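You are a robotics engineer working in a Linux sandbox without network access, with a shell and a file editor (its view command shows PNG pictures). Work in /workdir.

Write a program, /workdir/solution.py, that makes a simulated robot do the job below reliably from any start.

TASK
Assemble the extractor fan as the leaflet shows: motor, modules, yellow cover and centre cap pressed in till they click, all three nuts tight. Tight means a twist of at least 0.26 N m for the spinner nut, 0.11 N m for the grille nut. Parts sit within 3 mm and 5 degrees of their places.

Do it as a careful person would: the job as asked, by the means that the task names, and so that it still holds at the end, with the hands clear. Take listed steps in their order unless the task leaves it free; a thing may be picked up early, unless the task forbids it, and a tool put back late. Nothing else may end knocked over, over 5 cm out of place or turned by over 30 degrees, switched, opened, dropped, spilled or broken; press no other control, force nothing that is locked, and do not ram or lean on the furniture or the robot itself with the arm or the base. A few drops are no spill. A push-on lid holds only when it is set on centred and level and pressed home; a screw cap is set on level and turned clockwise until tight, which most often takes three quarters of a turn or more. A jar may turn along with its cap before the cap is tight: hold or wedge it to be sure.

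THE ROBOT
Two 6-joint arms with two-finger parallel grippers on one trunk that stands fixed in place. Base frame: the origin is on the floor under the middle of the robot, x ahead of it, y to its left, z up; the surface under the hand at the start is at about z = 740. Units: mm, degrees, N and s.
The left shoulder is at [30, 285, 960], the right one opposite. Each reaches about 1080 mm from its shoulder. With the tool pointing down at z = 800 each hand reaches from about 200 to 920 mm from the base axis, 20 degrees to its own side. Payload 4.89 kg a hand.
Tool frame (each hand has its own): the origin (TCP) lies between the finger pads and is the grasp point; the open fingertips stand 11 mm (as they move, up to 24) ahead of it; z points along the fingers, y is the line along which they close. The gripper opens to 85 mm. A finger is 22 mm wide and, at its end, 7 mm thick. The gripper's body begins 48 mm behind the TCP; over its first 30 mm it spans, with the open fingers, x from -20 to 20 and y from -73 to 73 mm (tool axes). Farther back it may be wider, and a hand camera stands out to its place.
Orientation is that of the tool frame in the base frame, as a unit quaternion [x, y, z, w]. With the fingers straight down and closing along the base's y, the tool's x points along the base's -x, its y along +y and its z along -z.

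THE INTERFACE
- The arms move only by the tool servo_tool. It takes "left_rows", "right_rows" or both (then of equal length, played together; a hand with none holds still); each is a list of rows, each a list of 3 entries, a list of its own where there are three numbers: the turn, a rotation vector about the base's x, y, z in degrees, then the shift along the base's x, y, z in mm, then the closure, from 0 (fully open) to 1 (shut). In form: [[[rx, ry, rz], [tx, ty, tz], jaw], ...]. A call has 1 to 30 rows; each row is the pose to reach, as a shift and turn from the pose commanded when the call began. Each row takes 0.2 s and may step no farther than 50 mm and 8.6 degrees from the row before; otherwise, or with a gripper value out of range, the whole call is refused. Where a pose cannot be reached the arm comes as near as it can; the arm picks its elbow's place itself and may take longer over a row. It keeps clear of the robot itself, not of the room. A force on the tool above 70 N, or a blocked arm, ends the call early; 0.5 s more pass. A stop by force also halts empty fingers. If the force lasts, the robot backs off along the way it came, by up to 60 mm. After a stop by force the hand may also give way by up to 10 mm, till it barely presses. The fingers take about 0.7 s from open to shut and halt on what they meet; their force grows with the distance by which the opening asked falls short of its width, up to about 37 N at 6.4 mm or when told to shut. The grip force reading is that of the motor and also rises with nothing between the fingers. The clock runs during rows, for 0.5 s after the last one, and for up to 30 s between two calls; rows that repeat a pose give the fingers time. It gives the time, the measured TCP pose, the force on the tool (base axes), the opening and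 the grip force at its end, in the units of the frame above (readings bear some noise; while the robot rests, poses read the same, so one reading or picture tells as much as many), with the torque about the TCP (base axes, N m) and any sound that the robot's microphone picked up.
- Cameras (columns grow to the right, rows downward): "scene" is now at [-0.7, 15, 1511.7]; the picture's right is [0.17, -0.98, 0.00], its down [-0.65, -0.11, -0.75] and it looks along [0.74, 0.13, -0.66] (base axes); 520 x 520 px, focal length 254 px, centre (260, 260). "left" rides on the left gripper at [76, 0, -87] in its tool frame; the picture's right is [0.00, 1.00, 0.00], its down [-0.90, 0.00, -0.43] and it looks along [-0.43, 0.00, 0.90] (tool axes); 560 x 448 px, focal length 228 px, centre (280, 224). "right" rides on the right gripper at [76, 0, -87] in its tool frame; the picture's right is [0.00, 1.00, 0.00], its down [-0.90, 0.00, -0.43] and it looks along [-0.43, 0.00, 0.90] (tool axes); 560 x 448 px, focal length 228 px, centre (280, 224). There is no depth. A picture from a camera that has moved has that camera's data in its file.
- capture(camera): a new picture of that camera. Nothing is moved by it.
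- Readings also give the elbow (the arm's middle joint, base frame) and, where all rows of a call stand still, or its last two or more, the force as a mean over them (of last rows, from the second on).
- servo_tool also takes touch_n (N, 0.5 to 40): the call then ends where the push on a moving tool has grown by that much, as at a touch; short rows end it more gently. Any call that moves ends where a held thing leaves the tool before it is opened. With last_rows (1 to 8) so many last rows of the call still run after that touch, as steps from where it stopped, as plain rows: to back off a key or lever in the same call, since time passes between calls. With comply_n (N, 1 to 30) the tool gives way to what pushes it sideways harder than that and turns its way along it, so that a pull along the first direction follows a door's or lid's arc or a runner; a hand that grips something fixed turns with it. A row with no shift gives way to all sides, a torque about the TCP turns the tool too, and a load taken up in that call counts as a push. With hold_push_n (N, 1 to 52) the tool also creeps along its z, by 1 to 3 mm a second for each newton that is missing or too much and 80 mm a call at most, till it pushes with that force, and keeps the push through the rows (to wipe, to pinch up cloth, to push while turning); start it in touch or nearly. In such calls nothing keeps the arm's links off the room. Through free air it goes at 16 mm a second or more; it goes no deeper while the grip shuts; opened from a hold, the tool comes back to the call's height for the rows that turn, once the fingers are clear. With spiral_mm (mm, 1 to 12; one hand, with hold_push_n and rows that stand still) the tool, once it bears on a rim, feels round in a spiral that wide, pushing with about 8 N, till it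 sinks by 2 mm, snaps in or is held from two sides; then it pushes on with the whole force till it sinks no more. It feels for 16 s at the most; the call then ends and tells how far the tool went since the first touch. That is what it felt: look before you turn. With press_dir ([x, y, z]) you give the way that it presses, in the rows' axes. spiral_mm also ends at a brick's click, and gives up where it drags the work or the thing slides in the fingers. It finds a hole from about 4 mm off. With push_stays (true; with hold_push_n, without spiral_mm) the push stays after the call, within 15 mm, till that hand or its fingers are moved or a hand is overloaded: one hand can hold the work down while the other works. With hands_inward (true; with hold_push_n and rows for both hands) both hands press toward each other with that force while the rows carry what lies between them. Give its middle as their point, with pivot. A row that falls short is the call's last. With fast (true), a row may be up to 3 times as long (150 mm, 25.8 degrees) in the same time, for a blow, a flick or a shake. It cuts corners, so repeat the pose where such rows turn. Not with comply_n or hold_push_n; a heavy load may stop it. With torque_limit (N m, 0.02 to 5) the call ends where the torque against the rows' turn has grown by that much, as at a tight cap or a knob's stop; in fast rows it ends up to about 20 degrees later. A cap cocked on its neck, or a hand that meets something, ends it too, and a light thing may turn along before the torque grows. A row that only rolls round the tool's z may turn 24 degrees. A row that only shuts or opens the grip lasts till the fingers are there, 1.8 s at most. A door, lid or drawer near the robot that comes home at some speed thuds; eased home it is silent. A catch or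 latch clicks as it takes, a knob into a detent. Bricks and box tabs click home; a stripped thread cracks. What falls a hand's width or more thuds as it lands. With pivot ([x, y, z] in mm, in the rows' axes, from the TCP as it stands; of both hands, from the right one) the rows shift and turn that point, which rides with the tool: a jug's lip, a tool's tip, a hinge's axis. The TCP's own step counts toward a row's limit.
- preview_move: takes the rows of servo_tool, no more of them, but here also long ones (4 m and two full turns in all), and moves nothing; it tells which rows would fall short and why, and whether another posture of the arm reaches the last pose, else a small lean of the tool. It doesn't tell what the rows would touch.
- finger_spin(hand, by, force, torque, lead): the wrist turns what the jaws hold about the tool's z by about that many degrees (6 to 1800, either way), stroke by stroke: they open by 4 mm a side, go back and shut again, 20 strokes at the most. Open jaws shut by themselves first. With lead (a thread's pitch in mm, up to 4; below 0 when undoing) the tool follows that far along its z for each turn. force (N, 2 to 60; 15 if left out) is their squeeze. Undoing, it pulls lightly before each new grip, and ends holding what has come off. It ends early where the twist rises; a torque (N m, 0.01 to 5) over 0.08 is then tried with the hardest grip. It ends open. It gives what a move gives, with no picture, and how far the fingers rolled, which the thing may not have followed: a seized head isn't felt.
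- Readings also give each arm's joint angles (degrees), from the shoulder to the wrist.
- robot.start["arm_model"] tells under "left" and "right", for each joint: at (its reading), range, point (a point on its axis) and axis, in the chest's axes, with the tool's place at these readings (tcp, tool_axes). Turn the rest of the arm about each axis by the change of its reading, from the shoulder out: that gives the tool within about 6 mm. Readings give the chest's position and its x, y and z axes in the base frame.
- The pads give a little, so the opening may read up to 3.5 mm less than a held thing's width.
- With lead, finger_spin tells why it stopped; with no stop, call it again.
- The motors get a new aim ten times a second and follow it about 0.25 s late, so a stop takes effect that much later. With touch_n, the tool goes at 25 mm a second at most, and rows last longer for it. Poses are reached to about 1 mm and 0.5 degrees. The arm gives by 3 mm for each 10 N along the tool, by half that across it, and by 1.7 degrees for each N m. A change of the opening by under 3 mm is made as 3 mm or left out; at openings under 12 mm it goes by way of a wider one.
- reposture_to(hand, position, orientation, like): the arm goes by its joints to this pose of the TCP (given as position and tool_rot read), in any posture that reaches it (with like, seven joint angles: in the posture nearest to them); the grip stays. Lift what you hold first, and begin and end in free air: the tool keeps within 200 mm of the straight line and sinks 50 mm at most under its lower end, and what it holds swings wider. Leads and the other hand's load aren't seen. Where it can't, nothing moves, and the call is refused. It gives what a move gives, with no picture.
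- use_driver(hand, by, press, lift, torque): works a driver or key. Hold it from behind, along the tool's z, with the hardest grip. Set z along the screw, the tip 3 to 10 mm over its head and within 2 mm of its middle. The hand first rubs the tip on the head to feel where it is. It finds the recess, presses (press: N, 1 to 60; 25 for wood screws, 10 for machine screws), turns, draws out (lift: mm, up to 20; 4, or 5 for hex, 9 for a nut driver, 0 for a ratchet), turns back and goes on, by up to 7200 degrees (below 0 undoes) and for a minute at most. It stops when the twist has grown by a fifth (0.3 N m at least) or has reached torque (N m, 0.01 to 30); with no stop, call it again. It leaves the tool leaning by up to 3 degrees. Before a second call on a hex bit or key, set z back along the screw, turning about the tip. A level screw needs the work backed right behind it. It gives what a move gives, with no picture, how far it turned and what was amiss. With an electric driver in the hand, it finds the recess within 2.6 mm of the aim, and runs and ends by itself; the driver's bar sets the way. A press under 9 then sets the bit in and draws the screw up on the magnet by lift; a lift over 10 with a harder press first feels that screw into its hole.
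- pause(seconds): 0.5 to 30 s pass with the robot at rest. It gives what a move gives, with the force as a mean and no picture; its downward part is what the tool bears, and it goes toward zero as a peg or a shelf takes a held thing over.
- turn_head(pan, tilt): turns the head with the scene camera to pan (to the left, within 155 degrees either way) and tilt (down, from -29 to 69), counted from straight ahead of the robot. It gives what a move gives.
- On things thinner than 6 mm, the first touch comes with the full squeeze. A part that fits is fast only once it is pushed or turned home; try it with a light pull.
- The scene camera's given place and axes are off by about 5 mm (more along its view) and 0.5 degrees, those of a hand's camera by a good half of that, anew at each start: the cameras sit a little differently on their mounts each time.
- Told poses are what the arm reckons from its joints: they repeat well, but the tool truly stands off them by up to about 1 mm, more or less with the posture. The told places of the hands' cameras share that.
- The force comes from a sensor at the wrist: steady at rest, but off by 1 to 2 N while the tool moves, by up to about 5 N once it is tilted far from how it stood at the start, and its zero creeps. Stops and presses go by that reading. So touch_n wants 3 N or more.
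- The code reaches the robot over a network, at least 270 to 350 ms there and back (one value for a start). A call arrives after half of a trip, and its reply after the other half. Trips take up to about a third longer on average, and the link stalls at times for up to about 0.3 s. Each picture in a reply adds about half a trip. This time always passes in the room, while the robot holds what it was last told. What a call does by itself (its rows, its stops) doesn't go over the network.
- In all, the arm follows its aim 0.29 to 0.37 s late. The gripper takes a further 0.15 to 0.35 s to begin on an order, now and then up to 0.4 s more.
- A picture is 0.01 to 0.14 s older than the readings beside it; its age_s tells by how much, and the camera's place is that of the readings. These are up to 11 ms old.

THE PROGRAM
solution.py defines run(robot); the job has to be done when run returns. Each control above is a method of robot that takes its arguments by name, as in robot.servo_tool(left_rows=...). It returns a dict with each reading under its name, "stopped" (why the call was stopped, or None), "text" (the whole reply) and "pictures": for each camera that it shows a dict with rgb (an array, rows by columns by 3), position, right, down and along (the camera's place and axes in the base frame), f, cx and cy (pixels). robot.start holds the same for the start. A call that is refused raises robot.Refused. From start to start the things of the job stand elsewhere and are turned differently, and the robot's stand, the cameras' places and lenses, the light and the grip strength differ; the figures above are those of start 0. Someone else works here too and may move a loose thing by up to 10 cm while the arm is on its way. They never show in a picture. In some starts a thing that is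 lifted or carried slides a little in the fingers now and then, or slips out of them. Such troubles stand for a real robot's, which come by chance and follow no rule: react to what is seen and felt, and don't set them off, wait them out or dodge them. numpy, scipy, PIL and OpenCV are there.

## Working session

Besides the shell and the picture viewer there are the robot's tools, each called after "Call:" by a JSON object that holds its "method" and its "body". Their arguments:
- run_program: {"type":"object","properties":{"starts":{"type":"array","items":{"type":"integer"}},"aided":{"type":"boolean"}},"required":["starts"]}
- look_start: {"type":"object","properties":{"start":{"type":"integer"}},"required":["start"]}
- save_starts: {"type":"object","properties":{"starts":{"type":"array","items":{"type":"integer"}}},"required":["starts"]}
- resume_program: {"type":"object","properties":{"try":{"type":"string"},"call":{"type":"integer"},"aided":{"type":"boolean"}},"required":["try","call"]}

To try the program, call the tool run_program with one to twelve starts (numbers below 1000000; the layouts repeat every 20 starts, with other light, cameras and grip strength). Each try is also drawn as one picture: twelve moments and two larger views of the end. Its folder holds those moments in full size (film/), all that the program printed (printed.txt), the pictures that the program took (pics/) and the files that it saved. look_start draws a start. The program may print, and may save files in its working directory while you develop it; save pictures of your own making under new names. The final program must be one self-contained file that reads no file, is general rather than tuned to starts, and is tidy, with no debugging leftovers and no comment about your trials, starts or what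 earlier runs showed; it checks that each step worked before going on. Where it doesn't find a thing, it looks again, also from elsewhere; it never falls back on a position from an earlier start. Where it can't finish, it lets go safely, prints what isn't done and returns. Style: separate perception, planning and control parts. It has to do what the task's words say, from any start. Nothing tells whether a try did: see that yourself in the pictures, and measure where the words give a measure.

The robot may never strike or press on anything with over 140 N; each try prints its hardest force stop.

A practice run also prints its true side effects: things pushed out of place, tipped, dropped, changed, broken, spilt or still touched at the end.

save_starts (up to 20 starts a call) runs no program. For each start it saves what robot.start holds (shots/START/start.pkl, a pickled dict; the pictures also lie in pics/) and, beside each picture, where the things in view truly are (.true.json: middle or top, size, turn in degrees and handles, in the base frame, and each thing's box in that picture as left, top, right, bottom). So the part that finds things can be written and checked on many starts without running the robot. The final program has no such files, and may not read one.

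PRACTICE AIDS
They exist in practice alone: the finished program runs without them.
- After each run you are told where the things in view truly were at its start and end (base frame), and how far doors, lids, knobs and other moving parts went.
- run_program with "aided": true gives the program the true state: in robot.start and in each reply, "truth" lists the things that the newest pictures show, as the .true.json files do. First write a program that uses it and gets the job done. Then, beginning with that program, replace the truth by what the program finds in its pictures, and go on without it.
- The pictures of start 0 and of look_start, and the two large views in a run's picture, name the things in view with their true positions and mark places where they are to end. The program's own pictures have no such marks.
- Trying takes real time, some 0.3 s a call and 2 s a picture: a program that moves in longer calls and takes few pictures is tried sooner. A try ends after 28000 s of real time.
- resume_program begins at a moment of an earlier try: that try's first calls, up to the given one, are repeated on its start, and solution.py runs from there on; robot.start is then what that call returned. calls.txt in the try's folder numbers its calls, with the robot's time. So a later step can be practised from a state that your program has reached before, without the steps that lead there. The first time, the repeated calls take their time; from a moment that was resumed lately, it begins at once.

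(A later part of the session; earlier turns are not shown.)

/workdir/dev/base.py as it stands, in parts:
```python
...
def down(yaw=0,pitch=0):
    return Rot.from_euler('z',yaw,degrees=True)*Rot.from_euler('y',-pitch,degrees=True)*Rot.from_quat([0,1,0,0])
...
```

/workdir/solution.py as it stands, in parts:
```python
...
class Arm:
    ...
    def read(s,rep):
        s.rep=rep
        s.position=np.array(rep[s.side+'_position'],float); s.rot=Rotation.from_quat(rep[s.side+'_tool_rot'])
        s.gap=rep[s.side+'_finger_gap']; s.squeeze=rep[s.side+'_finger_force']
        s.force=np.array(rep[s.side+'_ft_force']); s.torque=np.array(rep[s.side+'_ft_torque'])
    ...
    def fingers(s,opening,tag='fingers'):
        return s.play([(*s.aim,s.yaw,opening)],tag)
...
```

View /workdir/tmp/a.png

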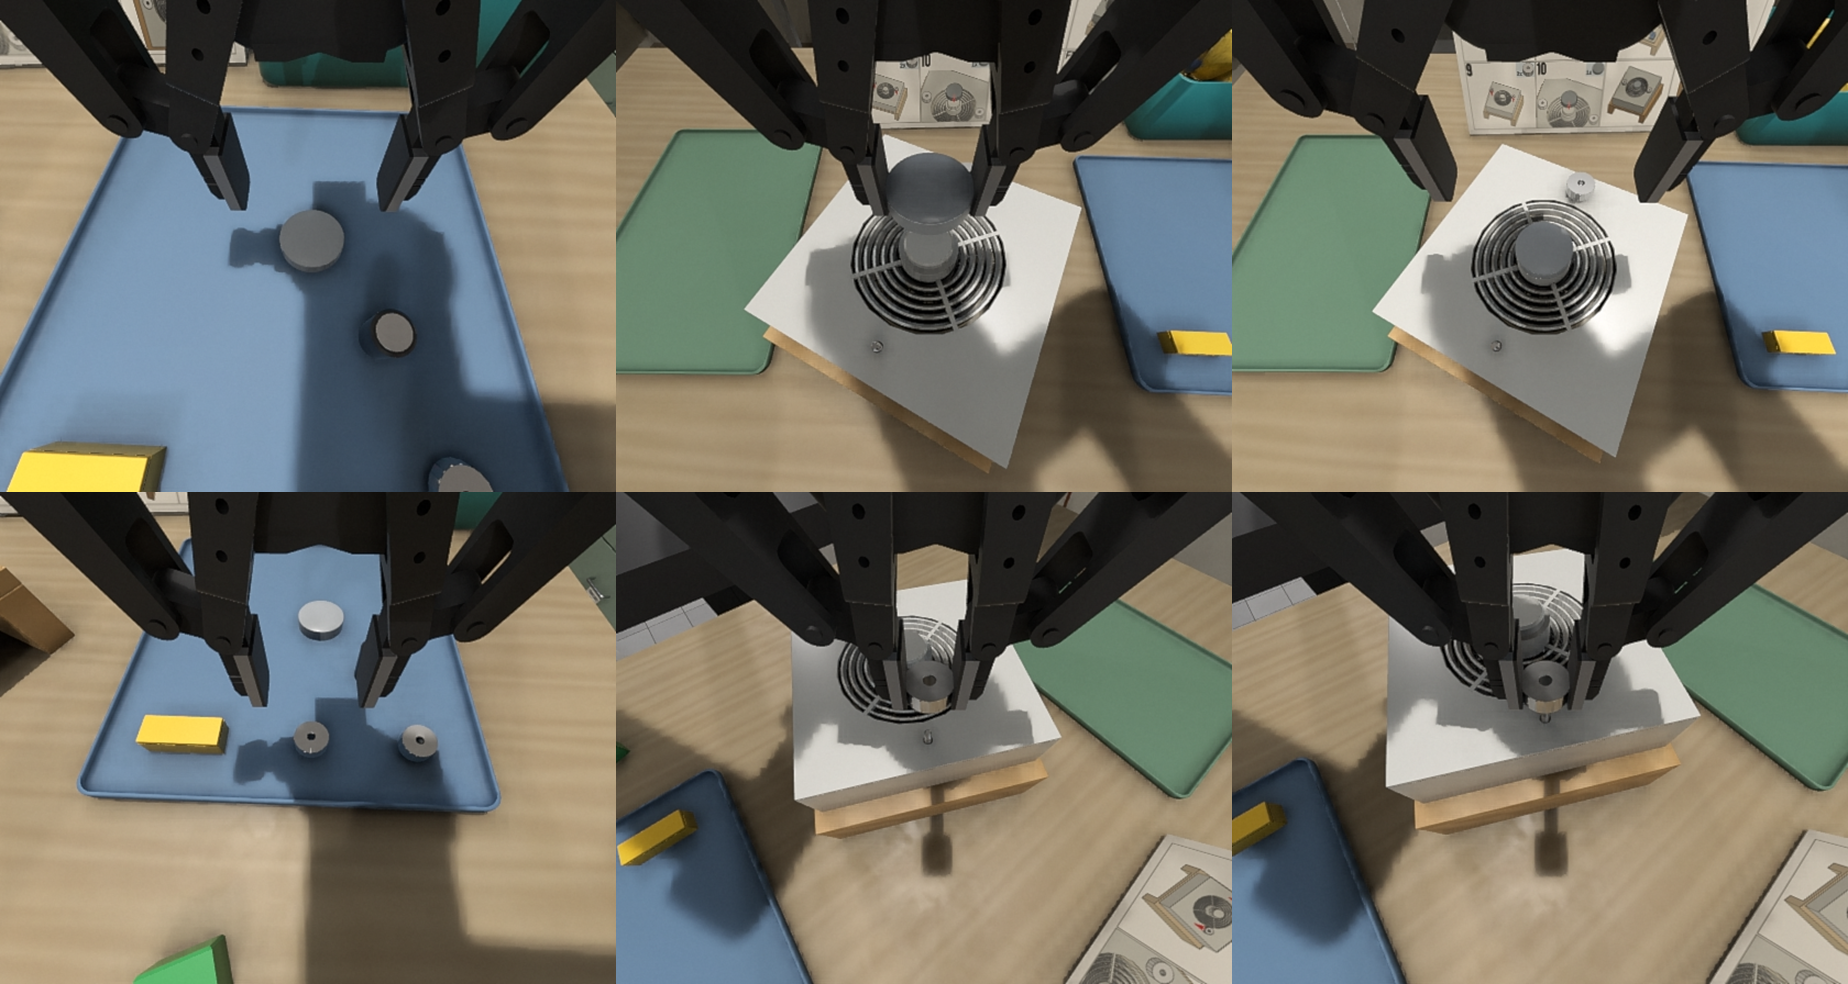

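```bash
cd /workdir
cat > src/a_kit.py <<'EOF'
"""Assembles the extractor fan in the order of its leaflet.

The file has four parts: the kit (sizes and steps), perception, control and planning.
Lengths are in mm and angles in degrees. The fingers always point straight down, so a pose is
(x, y, z, yaw); the z of a part is that of its underside.
"""
import math
from dataclasses import dataclass

import cv2
import numpy as np
from scipy.optimize import least_squares
from scipy.spatial.transform import Rotation

# ======================================================================================
# The kit
# ======================================================================================

TABLE = 740.0
TRAY = TABLE + 4.0
STUD_TOP = TABLE + 124.0
PITCH = 0.8


@dataclass(frozen=True)
class Part:
    name: str
    size: tuple       # length, breadth and height
    width: float      # between the fingers
    grip: float       # fingertips above its underside
    ways: int = 0     # ways round in which it fits; 0 if it is round
    sides: int = 0    # ways in which the fingers can take it; 0 if any


MOTOR = Part("motor", (40, 40, 76), 6.0, 36.0)
IMPELLER = Part("impeller", (86, 86, 32), 32.5, 18.0)
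SPINNER = Part("spinner nut", (22, 22, 13), 21.6, 2.2)
SENSOR = Part("humidity sensor", (22, 22, 24), 22.0, 9.0, ways=4, sides=4)
TIMER = Part("timer", (36, 22, 24), 22.0, 9.0, ways=2, sides=2)
CAPACITOR = Part("capacitor", (22, 22, 32), 22.0, 13.0)
COVER = Part("terminal cover", (55, 21, 17), 21.0, 6.0, ways=2, sides=2)
SCREEN = Part("insect screen", (100, 100, 19.5), 44.0, 7.0)
GRILLE = Part("grille", (188, 188, 68), 42.0, 49.8, ways=2)
NUT = Part("grille nut", (23, 23, 13), 23.3, 2.2)
CAP = Part("centre cap", (42, 42, 12.3), 42.0, 2.0)


@dataclass(frozen=True)
class Step:
    part: Part
    place: tuple          # x and y in the housing's frame
    seat: float           # underside above the table when it is home
    entry: float          # underside above the table where it can first meet the housing
    proud: float = 0.0    # how far above its seat it rests before it is pressed or screwed
    press: float = 0.0    # N
    clicks: bool = False
    twist: float = 0.0    # N m that count as tight


STEPS = (
    Step(MOTOR, (0.0, 0.0), 26.0, 80.0, proud=1.5, press=42.0, clicks=True),
    Step(IMPELLER, (0.0, 0.0), 60.0, 102.0),
    Step(SPINNER, (0.0, 0.0), 92.0, 102.0, proud=5.0, twist=0.26),
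    Step(SENSOR, (61.8, -64.1), 66.0, 73.0, proud=1.0, press=28.0, clicks=True),
    Step(TIMER, (-58.0, -66.0), 66.0, 73.0, proud=1.0, press=28.0, clicks=True),
    Step(CAPACITOR, (61.8, 63.1), 66.0, 76.0, press=25.0),
    Step(COVER, (-44.7, 70.1), 66.0, 79.0, proud=1.2, press=36.0, clicks=True),
    Step(SCREEN, (0.0, 0.0), 86.0, 105.0),
    Step(GRILLE, (0.0, 0.0), 62.0, 124.0),
    Step(NUT, (73.0, 0.0), 111.0, 124.0, proud=5.0, twist=0.11),
    Step(NUT, (-73.0, 0.0), 111.0, 124.0, proud=5.0, twist=0.11),
    Step(CAP, (0.0, 0.0), 124.0, 130.0, proud=1.7, press=28.0, clicks=True),
)


def wrap(angle, period=360.0):
    return (angle + period / 2) % period - period / 2


def turned(vector, yaw):
    """The x and y of a vector, turned about the vertical."""
    c, s = math.cos(math.radians(yaw)), math.sin(math.radians(yaw))
    return np.array([c * vector[0] - s * vector[1], s * vector[0] + c * vector[1]])


def apart(a, b):
    return math.hypot(a[0] - b[0], a[1] - b[1])


def tip_lead(opening):
    """How far the fingertips stand ahead of the TCP: they swing on an arc as they close."""
    return math.sqrt(57.3 ** 2 - (opening / 2 - 5.2) ** 2) - 32.5


EOF
cat > src/c_control.py <<'EOF'
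# ======================================================================================
# Control
# ======================================================================================

FULL_OPENING = 85.0
WRIST_RANGE = 163.0     # roll to either side of the wrist's middle
GIVE = 0.45             # mm by which the commanded pose lies past the tool for each newton


class Setback(Exception):
    """A step went wrong in a way that another attempt may put right."""


def pointing_down(yaw):
    return Rotation.from_euler("z", yaw, degrees=True) * Rotation.from_quat([0, 1, 0, 0])


class Arm:
    """One arm with its fingers down. It keeps track of the commanded pose, the aim."""

    def __init__(self, robot, side):
        self.robot, self.side = robot, side
        self.sign = 1.0 if side == "left" else -1.0
        self.axis = np.array([60.0, 420.0 * self.sign])
        self.clicked = False
        self.held = None
        self._read(robot.start)
        self._resync()
        self.opening = self.gap
        self.free_force = self.force.copy()

    # ---- what the arm can do

    def middle_yaw(self, xy):
        """The yaw at which the wrist is in the middle of its range when the hand is at xy."""
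        dx, dy = xy[0] - self.axis[0], xy[1] - self.axis[1]
        offset = math.asin(138.0 / max(math.hypot(dx, dy), 139.0))
        return math.degrees(math.atan2(dy, dx) + self.sign * offset)

    def wrist_yaw(self, xy, yaw):
        """The yaw as the wrist counts it at xy, or None if the wrist can't turn that far."""
        middle = self.middle_yaw(xy)
        roll = wrap(yaw - middle)
        return middle + roll if abs(roll) <= WRIST_RANGE else None

    def reach(self, z):
        return 900.0 - 0.2 * max(z - 810.0, 0.0)

    def reaches(self, xy, z):
        return 280.0 < apart(xy, self.axis) < self.reach(z)

    def within_reach(self, xy, z):
        """The point nearest to xy that the hand reaches at that height."""
        out = np.asarray(xy[:2], float) - self.axis
        length = np.hypot(*out)
        return self.axis + out / length * np.clip(length, 281.0, self.reach(z) - 1.0)

    # ---- readings

    def _read(self, reply):
        self.rotation = Rotation.from_quat(reply[self.side + "_tool_rot"])
        position = reply[self.side + "_position"]
        ahead = self.rotation.apply([-1.0, 0.0, 0.0])
        middle = self.middle_yaw(position)
        yaw = middle + wrap(math.degrees(math.atan2(ahead[1], ahead[0])) - middle)
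        self.pose = np.array([*position, yaw], float)
        self.gap = reply[self.side + "_finger_gap"]
        self.force = np.array(reply[self.side + "_ft_force"], float)
        self.twist = reply[self.side + "_ft_torque"][2]
        heard = [line for line in reply.get("text", "").splitlines() if line.startswith("heard")]
        self.clicked |= any("snap" in line or "click" in line for line in heard)

    def _resync(self):
        self.aim = self.pose.copy()
        self.lean = pointing_down(self.pose[3]) * self.rotation.inv()

    @property
    def load(self):
        """The upward force on the tool, less what it read when it last hung free."""
        return self.force[2] - self.free_force[2]

    @property
    def tips(self):
        return self.pose[2] - tip_lead(self.gap)

    def grips(self, width):
        return abs(self.gap - width) < 3.0

    # ---- rows

    def _line(self, start, end, step=45.0, turn=8.4):
        count = max(np.linalg.norm((end - start)[:3]) / step, abs(end[3] - start[3]) / turn)
        count = max(1, math.ceil(count))
        return [start + (end - start) * k / count for k in range(1, count + 1)]

    def _play(self, poses, openings=None, **options):
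        """Plays poses, one a row. Returns why it was stopped, or None."""
        openings = openings or [self.opening] * len(poses)
        for first in range(0, len(poses), 30):
            batch, jaws = poses[first:first + 30], openings[first:first + 30]
            righting = all(abs(pose[3] - self.aim[3]) < 5.0 for pose in batch)
            rows = []
            for pose, opening in zip(batch, jaws):
                turn = np.array([0.0, 0.0, pose[3] - self.aim[3]])
                if righting:
                    turn += self.lean.as_rotvec(degrees=True)
                closure = float(np.clip(1.0 - opening / FULL_OPENING, 0.0, 1.0))
                rows.append([turn.tolist(), (pose - self.aim)[:3].tolist(), closure])
            reply = self.robot.servo_tool(**{self.side + "_rows": rows}, **options)
            self._read(reply)
            self.aim, self.opening = batch[-1].copy(), jaws[-1]
            if righting:
                self.lean = Rotation.identity()
            stop = reply["stopped"]
            if stop and "row's line" not in stop:
                self._resync()
            elif stop or "hold_push_n" in options:
                self.aim[2] = self.pose[2] - GIVE * max(self.load, 0.0)
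                if apart(self.aim, self.pose) > 1.5 or abs(self.aim[3] - self.pose[3]) > 1.5:
                    self.aim[[0, 1, 3]] = self.pose[[0, 1, 3]]
            if stop:
                return stop
        return None

    def _check_held(self):
        if self.held is not None and self.gap < 2.5:
            name, self.held = self.held.name, None
            raise Setback(f"the {name} slipped out of the fingers")

    # ---- moves through free air

    def move(self, *waypoints, opening=None):
        """Goes through the waypoints. A new opening is taken up after the first of them."""
        waypoints = [np.array(point, float) for point in waypoints]
        for _ in range(3):
            poses, openings, start = [], [], self.aim
            for point in waypoints:
                leg = self._line(start, point)
                changed = opening is not None and (poses or len(waypoints) == 1)
                openings += [opening if changed else self.opening] * len(leg)
                poses += leg
                start = point
            stop = self._play(poses, openings)
            self._check_held()
            if stop is None:
                break
            if "left the tool" not in stop:
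                raise Setback(f"the {self.side} hand met something")
            while len(waypoints) > 1 and apart(waypoints[0], self.aim) < 1.0 \
                    and waypoints[0][2] < self.aim[2]:
                waypoints.pop(0)
        error = self.pose - self.aim
        if np.abs(error).max() > 25.0:
            self._resync()
            raise Setback(f"the {self.side} hand did not get where it was sent")
        self.aim += np.where(np.abs(error) > 1.2, error, 0.2 * error)
        self.free_force = self.force.copy()

    def go(self, pose, clear, opening=None):
        """Rises to the clear height, crosses over and comes down on the pose."""
        x, y, z, yaw = pose
        level = max(clear, z)
        points = [(*self.aim[:2], max(clear, self.aim[2]), self.aim[3]), (x, y, level, yaw)]
        if z < level:
            points.append((x, y, z, yaw))
        self.move(*points, opening=opening)

    def rise(self, z, opening=None):
        self.move((*self.aim[:2], z, self.aim[3]), opening=opening)

    # ---- moves in touch

    def lower(self, z, over=None, touch=4.0, step=4.0):
        """Comes down to z, first shifting to the pose 'over'. Tells whether it met something."""
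        start = self.aim if over is None else np.array(over, float)
        poses = [] if over is None else self._line(self.aim, start, step=5.0, turn=4.0)
        poses += self._line(start, np.array([*start[:2], z, start[3]]), step=step)
        stop = self._play(poses, touch_n=touch)
        self._check_held()
        return stop is not None

    def push(self, newtons, rows=4, **options):
        self._play([self.aim.copy()] * rows, hold_push_n=newtons, **options)
        self._check_held()

    def shut(self):
        self._play([self.aim.copy()], [0.0])

    def release(self, opening):
        """Takes the load off what it holds and opens the fingers."""
        self.held = None
        eased = np.array([*self.aim[:2], self.pose[2] - 0.3, self.aim[3]])
        self._play([eased, eased, eased], [self.opening, self.opening, opening])

    # ---- turning nuts

    def roll(self, by, speed, sink=0.0, **options):
        """Rolls the hand by speed degrees a row. Returns how far it got and if it was stopped."""
        before = self.pose[3]
        stop = self._play(self._line(self.aim, self.aim + [0.0, 0.0, -sink, by], turn=speed),
                          **options)
        self._check_held()
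        return abs(self.pose[3] - before), stop is not None

    def regrip(self, pose, opening):
        """Opens, goes to the pose by rolling round what it held, and shuts again."""
        pose = np.array(pose, float)
        start = np.array([*pose[:3], self.aim[3]])
        poses = [self.aim.copy(), start] + self._line(start, pose, turn=24.0) + [pose, pose]
        self._play(poses, [opening] * (len(poses) - 1) + [0.0])

    def picture(self):
        return self.robot.capture(camera=self.side)["pictures"][self.side]


EOF
python3 - <<'EOF'
import json,glob,numpy as np
for n in range(20):
    T={}
    for f in glob.glob(f'/workdir/shots/{n}/pics/*.true.json'):
        for t in json.load(open(f))['things']: T.setdefault(t['name'],t)
    H=T['fan housing']; L=T.get('fan leaflet'); s=T.get('humidity sensor')
    a=np.radians(H['yaw']); 
    d=[int(np.hypot(H['centre'][0]+x*np.cos(a)-y*np.sin(a)-60,H['centre'][1]+x*np.sin(a)+y*np.cos(a)+420)) for x,y in[(0,0),(62,-64),(-58,-66),(62,63),(-45,70),(73,0),(-73,0)]]
    print(n,H['centre'][:2],H['yaw'],'leaf',L and (L['centre'][:2],L['size']),'imp',T.get('fan impeller',{}).get('centre'),'sens yaw',s and s['yaw'],d)
EOF
```

```text
0 [581.0, 124.0] -38.0 leaf None imp [727.0, -121.0, 760.0] sens yaw 77.0 [753, 699, 683, 824, 820, 764, 749]
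1 [669.0, 61.0] 9.0 leaf None imp [827.0, -161.0, 760.0] sens yaw -88.0 [776, 803, 693, 861, 775, 840, 713]
2 [650.0, 84.0] 65.0 leaf None imp [776.0, -196.0, 760.0] sens yaw -93.0 [775, 859, 755, 810, 707, 842, 710]
3 [580.0, 50.0] -24.0 leaf None imp [713.0, -233.0, 760.0] sens yaw -79.0 [700, 672, 617, 784, 749, 733, 674]
4 [622.0, 154.0] 168.0 leaf ([1002.0, 78.0], [420.0, 193.0, 265.0]) imp [775.0, -119.0, 760.0] sens yaw -140.0 [803, 828, 890, 717, 772, 766, 844]
5 [711.0, 104.0] -90.0 leaf None imp [835.0, -189.0, 760.0] sens yaw -72.0 [835, 747, 825, 850, 918, 791, 883]
6 [647.0, 76.0] 146.0 leaf None imp [779.0, -182.0, 760.0] sens yaw -93.0 [768, 816, 848, 692, 716, 751, 791]
7 [643.0, -47.0] 14.0 leaf None imp [729.0, -290.0, 760.0] sens yaw 36.0 [692, 734, 617, 772, 676, 761, 623]
8 [518.0, 44.0] -154.0 leaf None imp [677.0, -219.0, 760.0] sens yaw -90.0 [651, 620, 729, 573, 676, 583, 721]
9 [562.0, 131.0] -120.0 leaf ([907.0, 82.0], [420.0, 193.0, 265.0]) imp [664.0, -142.0, 760.0] sens yaw -84.0 [745, 672, 791, 702, 806, 674, 816]
10 [619.0, -7.0] -74.0 leaf None imp [720.0, -253.0, 760.0] sens yaw -87.0 [695, 614, 658, 736, 776, 672, 723]
11 [774.0, 136.0] 94.0 leaf None imp [872.0, -146.0, 760.0] sens yaw -89.0 [904, 992, 931, 891, 821, 947, 866]
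12 [541.0, 37.0] -52.0 leaf None imp [664.0, -229.0, 760.0] sens yaw 33.0 [663, 596, 606, 723, 738, 660, 674]
13 [558.0, 108.0] 163.0 leaf None imp [726.0, -138.0, 760.0] sens yaw -93.0 [725, 760, 810, 642, 686, 696, 760]
14 [669.0, 118.0] 107.0 leaf None imp [777.0, -119.0, 760.0] sens yaw -90.0 [812, 897, 852, 785, 730, 845, 785]
15 [723.0, -13.0] 35.0 leaf None imp [872.0, -288.0, 760.0] sens yaw -88.0 [777, 845, 727, 838, 731, 850, 705]
16 [776.0, -7.0] -170.0 leaf None imp [883.0, -237.0, 760.0] sens yaw -93.0 [826, 794, 904, 747, 848, 758, 895]
17 [578.0, 83.0] 42.0 leaf ([902.0, 73.0], [420.0, 193.0, 265.0]) imp [662.0, -154.0, 760.0] sens yaw 80.0 [722, 784, 664, 788, 683, 794, 649]
18 [675.0, 55.0] 75.0 leaf None imp [774.0, -190.0, 760.0] sens yaw 77.0 [777, 865, 775, 793, 699, 836, 720]
19 [784.0, 69.0] 117.0 leaf None imp [877.0, -169.0, 760.0] sens yaw -90.0 [873, 946, 934, 821, 799, 885, 867]
```

```bash
cd /workdir; cat > src/d_plan.py <<'EOF'
# ======================================================================================
# Planning
# ======================================================================================

CLEAR = TABLE + 180.0               # an empty hand at this height passes over the whole fan
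CARRY = STUD_TOP + 24.0             # and so does a part with its underside at this height
SURVEY = TABLE + 235.0
REST = (430.0, 430.0, TABLE + 250.0)
VIEWPOINTS = ((600, 280), (780, 280), (640, 0), (460, 280), (460, 20), (660, 480), (800, 60))
ATTEMPTS = 5


class GiveUp(Exception):
    """The job can't be finished."""


def place_of(step, housing):
    return housing[:2] + turned(step.place, housing[3])


def tool_pose(hold, xy, z, yaw):
    """The pose of the hand that puts the underside of what it holds at xy and z."""
    return np.array([*(xy - turned(hold, yaw)), z - hold[2], yaw])


def finger_room(part, pose, yaw, others, housing):
    """The least distance between the open gripper and anything that stands high enough."""
    half, tips = part.width / 2 + 8.0, pose[2] + part.grip
    outline = [(x, side * (half + y), tips + z) for side in (-1, 1) for x, y, z in (
        (-11, 0, 0), (11, 0, 0), (-11, 8, 0), (11, 8, 0), (-13, 20, 36), (13, 20, 36),
        (-20, 45, 55), (20, 45, 55))] + [(-100, 0, tips + 85)]
    bodies = [(other.pose, other.part.size, other.part.ways) for other in others]
    bodies.append((housing, (220, 200, 124), 2))
    room = 99.0
    for x, y, z in outline:
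        point = pose[:2] + turned((x, y), yaw)
        for at, size, angular in bodies:
            if z < at[2] + size[2] + 3.0:
                local = np.abs(turned(point - at[:2], -at[3]))
                room = min(room, max(local - np.array(size[:2]) / 2) if angular
                           else np.hypot(*local) - size[0] / 2)
    return room


def fitting_yaws(arm, step, housing, turn):
    """(cost, yaw) for each yaw of the hand that fits a part held turned by 'turn'."""
    place, part = place_of(step, housing), step.part
    middle, outward = arm.middle_yaw(place), place - housing[:2]
    best_view = math.degrees(math.atan2(outward[1], outward[0])) if any(step.place) else middle
    ways = part.ways or 24
    options = []
    for k in range(ways):
        yaw = arm.wrist_yaw(place, housing[3] - turn + 360.0 * k / ways)
        if yaw is not None:
            other_way_round = 400.0 if part.ways and k else 0.0
            view = 0.0 if part.ways and not any(step.place) else abs(wrap(yaw - best_view))
            options.append((view + 0.2 * abs(yaw - middle) + other_way_round, yaw))
    return options


def grasp_yaw(arm, sighting, others, housing, step=None):
    """The yaw for taking a part: room for the fingers first, then a good way of fitting it."""
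    part, pose = sighting.part, sighting.pose
    if part.sides:
        yaws = [pose[3] + 90.0 + 360.0 * k / part.sides + 90.0 for k in range(part.sides)]
    elif part.ways:
        yaws = [pose[3] + 90.0 * k for k in range(4)]
    else:
        yaws = np.arange(-120.0, 121.0, 15.0)
    options = []
    for yaw in yaws:
        yaw = arm.wrist_yaw(pose, yaw)
        if yaw is None:
            continue
        cost = 0.5 * abs(yaw) + 100.0 * max(0.0, 8.0 - finger_room(part, pose, yaw, others, housing))
        if step is not None and part.ways:
            cost += min(fitting_yaws(arm, step, housing, pose[3] - yaw))[0]
        options.append((cost, yaw))
    return min(options)[1]


class Job:
    def __init__(self, robot):
        self.left, self.right = Arm(robot, "left"), Arm(robot, "right")
        self.eyes = Eyes()
        self.housing = None
        self.sightings = []
        self.fitted = []
        self.calibrated = set()
        self.taken_from = None
        self.handover = None

    def run(self):
        try:
            self.find_housing()
            for step in STEPS:
                self.carry_out(step)
                self.fitted.append(step)
            print("The fan is assembled.")
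        except (GiveUp, Setback) as reason:
            names = ", ".join(step.part.name for step in STEPS[len(self.fitted):])
            print(f"Stopped: {reason}. Not done: {names}.")
        for arm in (self.left, self.right):
            self.recover(arm)
            self.rest(arm)

    def carry_out(self, step):
        for _ in range(ATTEMPTS):
            try:
                arm, hold = self.fetch(step)
                self.insert(arm, step, hold)
                self.secure(arm, step)
                return
            except Setback as reason:
                print(f"Trying the {step.part.name} again: {reason}.")
                for arm in (self.left, self.right):
                    self.recover(arm)
        raise GiveUp(f"the {step.part.name} could not be fitted")

    # ---- sharing the work between the hands

    def rest(self, arm):
        pose = np.array([REST[0], REST[1] * arm.sign, REST[2], 0.0])
        if np.abs(arm.aim - pose).max() > 10.0:
            arm.go(pose, CLEAR, FULL_OPENING)

    def engage(self, arm):
        """Gets the other hand out of the way and makes sure that this one's camera is known."""
        other = self.left if arm is self.right else self.right
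        if other.aim[1] * other.sign < 330.0 or apart(other.aim, self.housing) < 350.0:
            self.rest(other)
        if arm.side not in self.calibrated:
            self.calibrate(arm)
        return arm

    def hand_for(self, *spots):
        """The hand that reaches all the spots most easily, or None."""
        able = [arm for arm in (self.left, self.right)
                if all(arm.reaches(spot, SURVEY - 20.0) for spot in spots)]
        return min(able, key=lambda arm: sum(apart(spot, arm.axis) for spot in spots), default=None)

    def recover(self, arm):
        """Puts back what the hand holds and takes the hand up."""
        try:
            if arm.held is not None:
                self.put_down(arm, *self.taken_from)
            if arm.aim[2] < CLEAR - 5.0:
                arm.rise(CLEAR)
        except Setback:
            arm.release(min(arm.gap + 12.0, FULL_OPENING))

    # ---- looking

    def look(self, arm):
        return self.eyes.view(arm.side, arm.picture(), arm.pose, arm.rotation, arm.gap)

    def look_from(self, arm, xy, z=SURVEY, yaw=0.0):
        arm.go((*arm.within_reach(xy, z), z, yaw), CLEAR, FULL_OPENING)
        return self.look(arm)

    def find_housing(self):
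        for arm in (self.right, self.left):
            for x, y in ((680, 0), (560, -100), (800, -100), (680, 200)):
                self.rest(self.left if arm is self.right else self.right)
                view = self.look_from(arm, (x, y * arm.sign), SURVEY + 15.0)
                self.housing = self.eyes.housing(view, self.housing, self.fitted, anywhere=True)
                if self.housing is not None:
                    return
        raise GiveUp("the housing was not found")

    def calibrate(self, arm):
        """Looks at the housing from all round the hand's axis, to learn how the camera sits."""
        spot = arm.within_reach(self.housing, SURVEY)
        middle = arm.middle_yaw(spot)
        views = [self.look_from(arm, spot, z, middle + yaw)
                 for z, yaw in ((CLEAR, 115.0), (CLEAR, -115.0), (CLEAR, 0.0), (SURVEY, 0.0))]
        housing = self.eyes.calibrate(views, self.housing, self.fitted)
        if housing is None:
            self.find_housing()
            raise Setback("the housing was not where it had been seen")
        self.housing = housing
        self.calibrated.add(arm.side)

    def wanted(self):
        return [step.part for step in STEPS[len(self.fitted):]]

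    def note(self, sighting):
        """Keeps the best sightings, as many of each part as are still to be fitted."""
        known = [other for other in self.sightings if apart(other.pose, sighting.pose) < 15.0]
        if all(sighting.score > other.score for other in known):
            self.sightings = [other for other in self.sightings if other not in known] + [sighting]
        self.sightings.sort(key=lambda other: -other.score)

    def forget(self, sighting):
        self.sightings = [other for other in self.sightings if other is not sighting]

    def locate(self, part):
        """Where the part was last seen; looks over the table for it if that isn't known."""
        arms = (self.left, self.right) if part in (SCREEN, GRILLE) else (self.right, self.left)
        tour = [(arm, (x, y * arm.sign)) for arm in arms for x, y in VIEWPOINTS]
        while True:
            for sighting in self.sightings:
                if sighting.part is part:
                    return sighting
            if not tour:
                raise GiveUp(f"the {part.name} was not found")
            arm, spot = tour.pop(0)
            view = self.look_from(self.engage(arm), spot)
            for sighting in self.eyes.survey(view, set(self.wanted()), self.housing):
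                self.note(sighting)

    # ---- taking and putting down

    def fetch(self, step):
        """Takes the part in a hand that reaches its place, by way of the other hand if need be."""
        sighting = self.locate(step.part)
        place = place_of(step, self.housing)
        if self.hand_for(place) is None or self.hand_for(sighting.pose) is None:
            raise GiveUp(f"the {step.part.name} or its place is out of reach")
        if self.hand_for(sighting.pose, place) is None:
            arm = self.engage(self.hand_for(sighting.pose))
            spot = self.handover_spot(arm)
            hold = self.take(arm, sighting)
            sighting = self.put_down(arm, hold, np.array([*spot, TABLE, arm.aim[3] + hold[3]]))
        arm = self.engage(self.hand_for(sighting.pose, place))
        if step.part is GRILLE:
            self.see_housing(self.look_from(arm, self.housing, CLEAR + 20.0))
        return arm, self.take(arm, sighting, step)

    def handover_spot(self, arm):
        """A bare spot of the table in front of the housing that both hands reach."""
        if self.handover is None:
            spots = [self.housing[:2] + (-back, side) for back in (240, 300, 360)
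                     for side in (0, -60, 60)]
            spots = [spot for spot in spots
                     if self.left.reaches(spot, SURVEY) and self.right.reaches(spot, SURVEY)]
            view = self.look_from(arm, self.housing[:2] + (-230, 0))
            self.handover = next((spot for spot in spots if self.eyes.bare(view, spot)), None)
        if self.handover is None:
            raise GiveUp("there is no room to pass a part from hand to hand")
        return self.handover

    def take(self, arm, sighting, step=None):
        """Takes the part. Returns the hold: the part's pose in the hand."""
        part = sighting.part
        opening = part.width + 16.0
        for _ in range(4):
            others = [other for other in self.sightings if other is not sighting]
            yaw = grasp_yaw(arm, sighting, others, self.housing, step)
            z = sighting.pose[2] + part.size[2] + 24.0 + tip_lead(opening)
            low = apart(arm.aim, sighting.pose) < 20.0
            arm.go((*sighting.pose[:2], z, yaw), z if low else CLEAR, opening)
            seen = self.eyes.part(self.look(arm), part, sighting.pose, self.housing)
            self.forget(sighting)
            if seen is None:
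                raise Setback("it was not where it had been seen")
            self.note(seen)
            turn = wrap(seen.pose[3] - sighting.pose[3], 360.0 / part.ways) if part.ways else 0.0
            steady = apart(seen.pose, sighting.pose) < 7.0 and abs(turn) < 10.0
            sighting = seen
            if steady:
                break
            if not arm.reaches(seen.pose, CLEAR):
                raise Setback("it has been moved out of this hand's reach")
        else:
            raise Setback("it did not stay in one place")

        pose = sighting.pose
        grip_z = pose[2] + part.grip + tip_lead(part.width)
        self.forget(sighting)
        arm.lower(grip_z, over=(*pose[:2], z, yaw + turn), touch=5.0, step=5.0)
        if arm.pose[2] > grip_z + 2.5:
            raise Setback("the fingers came down on something")
        arm.shut()
        if not arm.grips(part.width):
            arm.release(opening)
            raise Setback("the fingers did not close on it")
        arm.held = part
        along = turned(pose[:2] - arm.pose[:2], -arm.pose[3])[0]
        turn = wrap(pose[3] - arm.pose[3])
        hold = np.array([along, 0.0, pose[2] - arm.pose[2], 90.0 * round(turn / 90) if part.sides else turn])
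        self.taken_from = hold, pose
        return hold

    def put_down(self, arm, hold, pose):
        part = arm.held
        yaw = arm.wrist_yaw(pose, pose[3] - hold[3]) or 0.0
        above = tool_pose(hold, pose[:2], pose[2] + 35.0, yaw)
        arm.go(above, CARRY - hold[2])
        arm.lower(above[2] - 38.0)
        arm.release(part.width + 14.0)
        arm.rise(CLEAR)
        sighting = Sighting(part, np.array([*pose[:3], yaw + hold[3]]), 1.0)
        self.note(sighting)
        return sighting

    # ---- fitting

    def see_housing(self, view):
        housing = self.eyes.housing(view, self.housing, self.fitted)
        if housing is None:
            raise Setback("the housing could not be made out")
        self.housing = housing

    def line_up(self, arm, step, hold, z):
        """Holds the part over its place with its underside at z, till a look bears that out.

        Returns the hold as now seen and the pose of the hand that is right for it.
        """
        def pose_for():
            yaw = min(fitting_yaws(arm, step, self.housing, hold[3]))[1]
            if not step.part.ways and apart(arm.aim, place_of(step, self.housing)) < 10.0:
                yaw = arm.aim[3]
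            return tool_pose(hold, place_of(step, self.housing), z, yaw)

        for _ in range(4):
            pose = pose_for()
            if not arm.reaches(pose, pose[2] - 40.0):
                raise Setback("its place is out of this hand's reach")
            near = apart(arm.aim, pose) < 5.0 and abs(arm.aim[3] - pose[3]) < 5.0
            arm.go(pose, pose[2] if near else CARRY - hold[2])
            view = self.look(arm)
            hold = self.eyes.hold(view, step.part, hold)
            if step.part is not GRILLE:
                self.see_housing(view)
            pose = pose_for()
            if apart(pose, arm.aim) < 5.0 and abs(pose[3] - arm.aim[3]) < 5.0:
                return hold, pose
        raise Setback("it could not be lined up with its place")

    def insert(self, arm, step, hold):
        """Lowers the part into its place, until it rests there."""
        hover, rest = TABLE + step.entry + 14.0, TABLE + step.seat + step.proud
        if hover < CARRY - 35.0:
            hold, _ = self.line_up(arm, step, hold, CARRY)
        else:
            hover = CARRY
        for attempt in range(3):
            hold, pose = self.line_up(arm, step, hold, hover)
            arm.clicked = False
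            arm.lower(rest - hold[2] - 4.0, over=(*pose[:2], arm.aim[2], pose[3]), step=3.0)
            if arm.pose[2] + hold[2] > rest + 1.5:
                arm.push(7.0)
            if arm.pose[2] + hold[2] > rest + 2.5:
                hold = self.eyes.hold(self.look(arm), step.part, hold)
            if arm.pose[2] + hold[2] > rest + 2.5 and attempt:
                arm.push(9.0, spiral_mm=3.0)
            if arm.pose[2] + hold[2] <= rest + 2.5:
                return
            arm.rise(hover - hold[2])
        raise Setback("it did not go into its place")

    def secure(self, arm, step):
        if step.twist:
            self.screw(arm, step)
        elif step.press:
            self.press(arm, step)
        if arm.held is not None:
            arm.release(step.part.width + 10.0)
        arm.rise(max(CLEAR, arm.aim[2] + 40.0))

    def press(self, arm, step):
        """Presses the part home with the shut fingertips; on the motor they are there already."""
        part = step.part
        top = TABLE + step.seat + part.size[2]
        if part is not MOTOR:
            arm.release(part.width + 9.0)
            arm.rise(top + 10.0 + tip_lead(0.0))
            arm.shut()
            arm.lower(top - 2.0 + tip_lead(0.0), touch=3.0, step=2.0)
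        for newtons in (step.press, step.press + 10.0):
            arm.push(newtons, rows=6)
            if arm.clicked if step.clicks else arm.tips < top + 2.0:
                return
        raise Setback("it did not click home")

    def screw(self, arm, step):
        """Runs the nut down clockwise in long strokes, then tightens it slowly by the twist."""
        part = step.part
        xy, middle = arm.aim[:2].copy(), arm.middle_yaw(arm.aim)
        seat_z = TABLE + step.seat + part.grip + tip_lead(part.width)
        goal = min(step.twist + 0.08, 0.30)
        total, slow = 0.0, False

        def regrip(yaw):
            down = min(PITCH * total / 360.0, step.proud)
            arm.regrip((*xy, seat_z + step.proud - down, yaw), part.width + 9.0)
            if not arm.grips(part.width):
                arm.held = None
                raise Setback("it came off its thread")

        while total < 12 * 360.0:
            room = arm.aim[3] - (middle - WRIST_RANGE)
            if slow:
                got, stopped = arm.roll(-min(room, 116.0), 4.0, sink=1.5, torque_limit=goal)
            else:
                got, stopped = arm.roll(-room, 24.0, sink=PITCH * room / 360.0, torque_limit=0.1)
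            total += got
            if slow and stopped:
                break
            slow = stopped or abs(arm.twist) > 0.07
            regrip(arm.aim[3] if slow and room - got > 120.0 else middle + WRIST_RANGE)
        else:
            raise GiveUp(f"the {part.name} did not tighten")
        if total < 3.5 * 360.0:
            raise GiveUp(f"the {part.name} jammed on its thread")
        regrip(max(arm.aim[3], middle - WRIST_RANGE + 100.0))
        arm.roll(-30.0, 2.0, sink=1.5, torque_limit=goal)
        arm.roll(-25.0 if part is SPINNER else -8.0, 3.0, sink=0.5)


def run(robot):
    Job(robot).run()
EOF
cat > dev/aid.py <<'EOF'
# ---- dev: truth-backed perception and logging
import pickle, time
NAMES={'motor':'fan motor','impeller':'fan impeller','spinner nut':'spinner nut','humidity sensor':'humidity sensor','timer':'timer module','capacitor':'motor capacitor','terminal cover':'terminal cover','insect screen':'insect screen','grille':'front grille','grille nut':'grille nut','centre cap':'centre cap'}
STD=('t:','left_','right_','chest','head pan','left joints','right joints','truth','pictures')
class Dev: truth=[]; n=0; t=0; job=None; rows=[]
def tr(name,truth=None): return [t for t in (Dev.truth if truth is None else truth) if t['name']==name]
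def tpose(t,part=None):
    yaw=t['yaw']
    if part is not None and part.ways: yaw=-90+wrap(yaw+90,360/part.ways)
    return np.array([*t['centre'][:2],t['foot_top_z'][0],yaw],float)
class Spy:
    def __init__(s,robot): s.r=robot; s.start=robot.start; s.Refused=robot.Refused
    def __getattr__(s,name):
        f=getattr(s.r,name)
        def call(**k):
            rep=f(**k); Dev.n+=1; Dev.t=rep.get('t',Dev.t); Dev.truth=rep.get('truth') or []
            if name!='capture':
                side='left' if 'left_rows' in k or k.get('hand')=='left' else 'right'
                ex=[l[:60]+'..'+l[-25:] if len(l)>90 else l for l in rep['text'].split('\n') if not l.startswith(STD)]
                o={a:round(b,2) for a,b in k.items() if not a.endswith('rows') and a!='hand'}
                arm=getattr(Dev.job,side); x=Rotation.from_quat(rep[side+'_tool_rot']).apply([-1,0,0])
                step=STEPS[min(len(Dev.job.fitted),len(STEPS)-1)]
                p=rep[side+'_position']
                T=sorted(tr(NAMES[step.part.name]),key=lambda t:apart(t['centre'],p))[:1]+tr('fan housing')
                print(f"  #{Dev.n} t={rep['t']} {side[0]} n={len(k.get(side+'_rows',[]))} p={p} y={math.degrees(math.atan2(x[1],x[0])):.0f} F={rep[side+'_ft_force']} Tz={rep[side+'_ft_torque'][2]} g={rep[side+'_finger_gap']}/{rep[side+'_finger_force']:.0f}",o or '',ex or '','|',*[f"{t['name'][-4:]}{[int(v) for v in (*t['centre'][:2],t['foot_top_z'][0],t['yaw'],t['tilt'])]}" for t in T])
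            return rep
        return call
_look=Job.look
def look(self,arm):
    P=arm.picture(); step=STEPS[min(len(self.fitted),len(STEPS)-1)]
    name=f"v{Dev.n:03d}"
    pickle.dump(dict(pic=P,side=arm.side,pose=arm.pose,q=arm.rotation.as_quat(),gap=arm.gap,truth=Dev.truth,fitted=len(self.fitted),held=arm.held and arm.held.name,t=Dev.t),open(name+'.pkl','wb'))
    v=self.eyes.view(arm.side,P,arm.pose,arm.rotation,arm.gap); v.truth=Dev.truth; v.name=name
    print(f"  #{Dev.n} look {arm.side} {step.part.name}")
    return v
Job.look=look
_carry=Job.carry_out
def carry_out(self,step):
    print(f"STEP {step.part.name} t={Dev.t} call {Dev.n}"); _carry(self,step)
Job.carry_out=carry_out
def run(robot):
    Dev.job=Job(Spy(robot)); Dev.job.run()
    print('END t',Dev.t,'cpu',round(time.process_time()))
EOF
cat > dev/truth_eyes.py <<'EOF'
@dataclass(eq=False)
class Sighting:
    part: Part
    pose: np.ndarray
    score: float
class V: pass
class Eyes:
    def view(s,side,P,pose,rot,gap): v=V(); v.pose=pose.copy(); return v
    def housing(s,v,guess,fitted,anywhere=False):
        T=tr('fan housing',v.truth)
        return tpose(T[0]) if T else (None if anywhere else guess)
    def calibrate(s,views,h,fitted): return s.housing(views[-1],h,fitted)
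    def survey(s,v,parts,h):
        return [Sighting(p,tpose(t,p),0.9) for p in parts for t in tr(NAMES[p.name],v.truth) if t['foot_top_z'][0]<750 and t['tilt']<8]
    def part(s,v,part,near,h):
        return min(s.survey(v,[part],h),key=lambda q:apart(q.pose,near),default=None)
    def hold(s,v,part,hold):
        T=sorted(tr(NAMES[part.name],v.truth),key=lambda t:apart(t['centre'],v.pose))[:1]
        if not T: return hold
        p=tpose(T[0]); new=np.array([*turned(p[:2]-v.pose[:2],-v.pose[3]),p[2]-v.pose[2],hold[3]+(wrap(p[3]-v.pose[3]-hold[3],90) if part.ways else 0)])
        print('  HOLD',part.name,(new-hold).round(1),'tilt',T[0]['tilt'])
        return np.where(np.abs(new-hold)>1.3,new,hold)
    def bare(s,v,spot): return True
EOF
cat > tools/build.sh <<'EOF'
#!/bin/bash
cd /workdir
case "$1" in
 truth) cat src/a_kit.py dev/truth_eyes.py src/c_control.py src/d_plan.py dev/aid.py;;
 log) cat src/a_kit.py src/b_see.py src/c_control.py src/d_plan.py dev/aid.py;;
 *) cat src/a_kit.py src/b_see.py src/c_control.py src/d_plan.py;;
esac > solution.py
python3 -c "import ast;ast.parse(open('solution.py').read())" && python3 -m pyflakes solution.py 2>/dev/null; wc -l solution.py
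EOF
chmod +x tools/build.sh; sed -i 's/pose\[3\] + 90.0 + 360.0 \* k \/ part.sides + 90.0/pose[3] + 360.0 * k \/ part.sides/' src/d_plan.py; tools/build.sh truth
```

```text
788 solution.py
```

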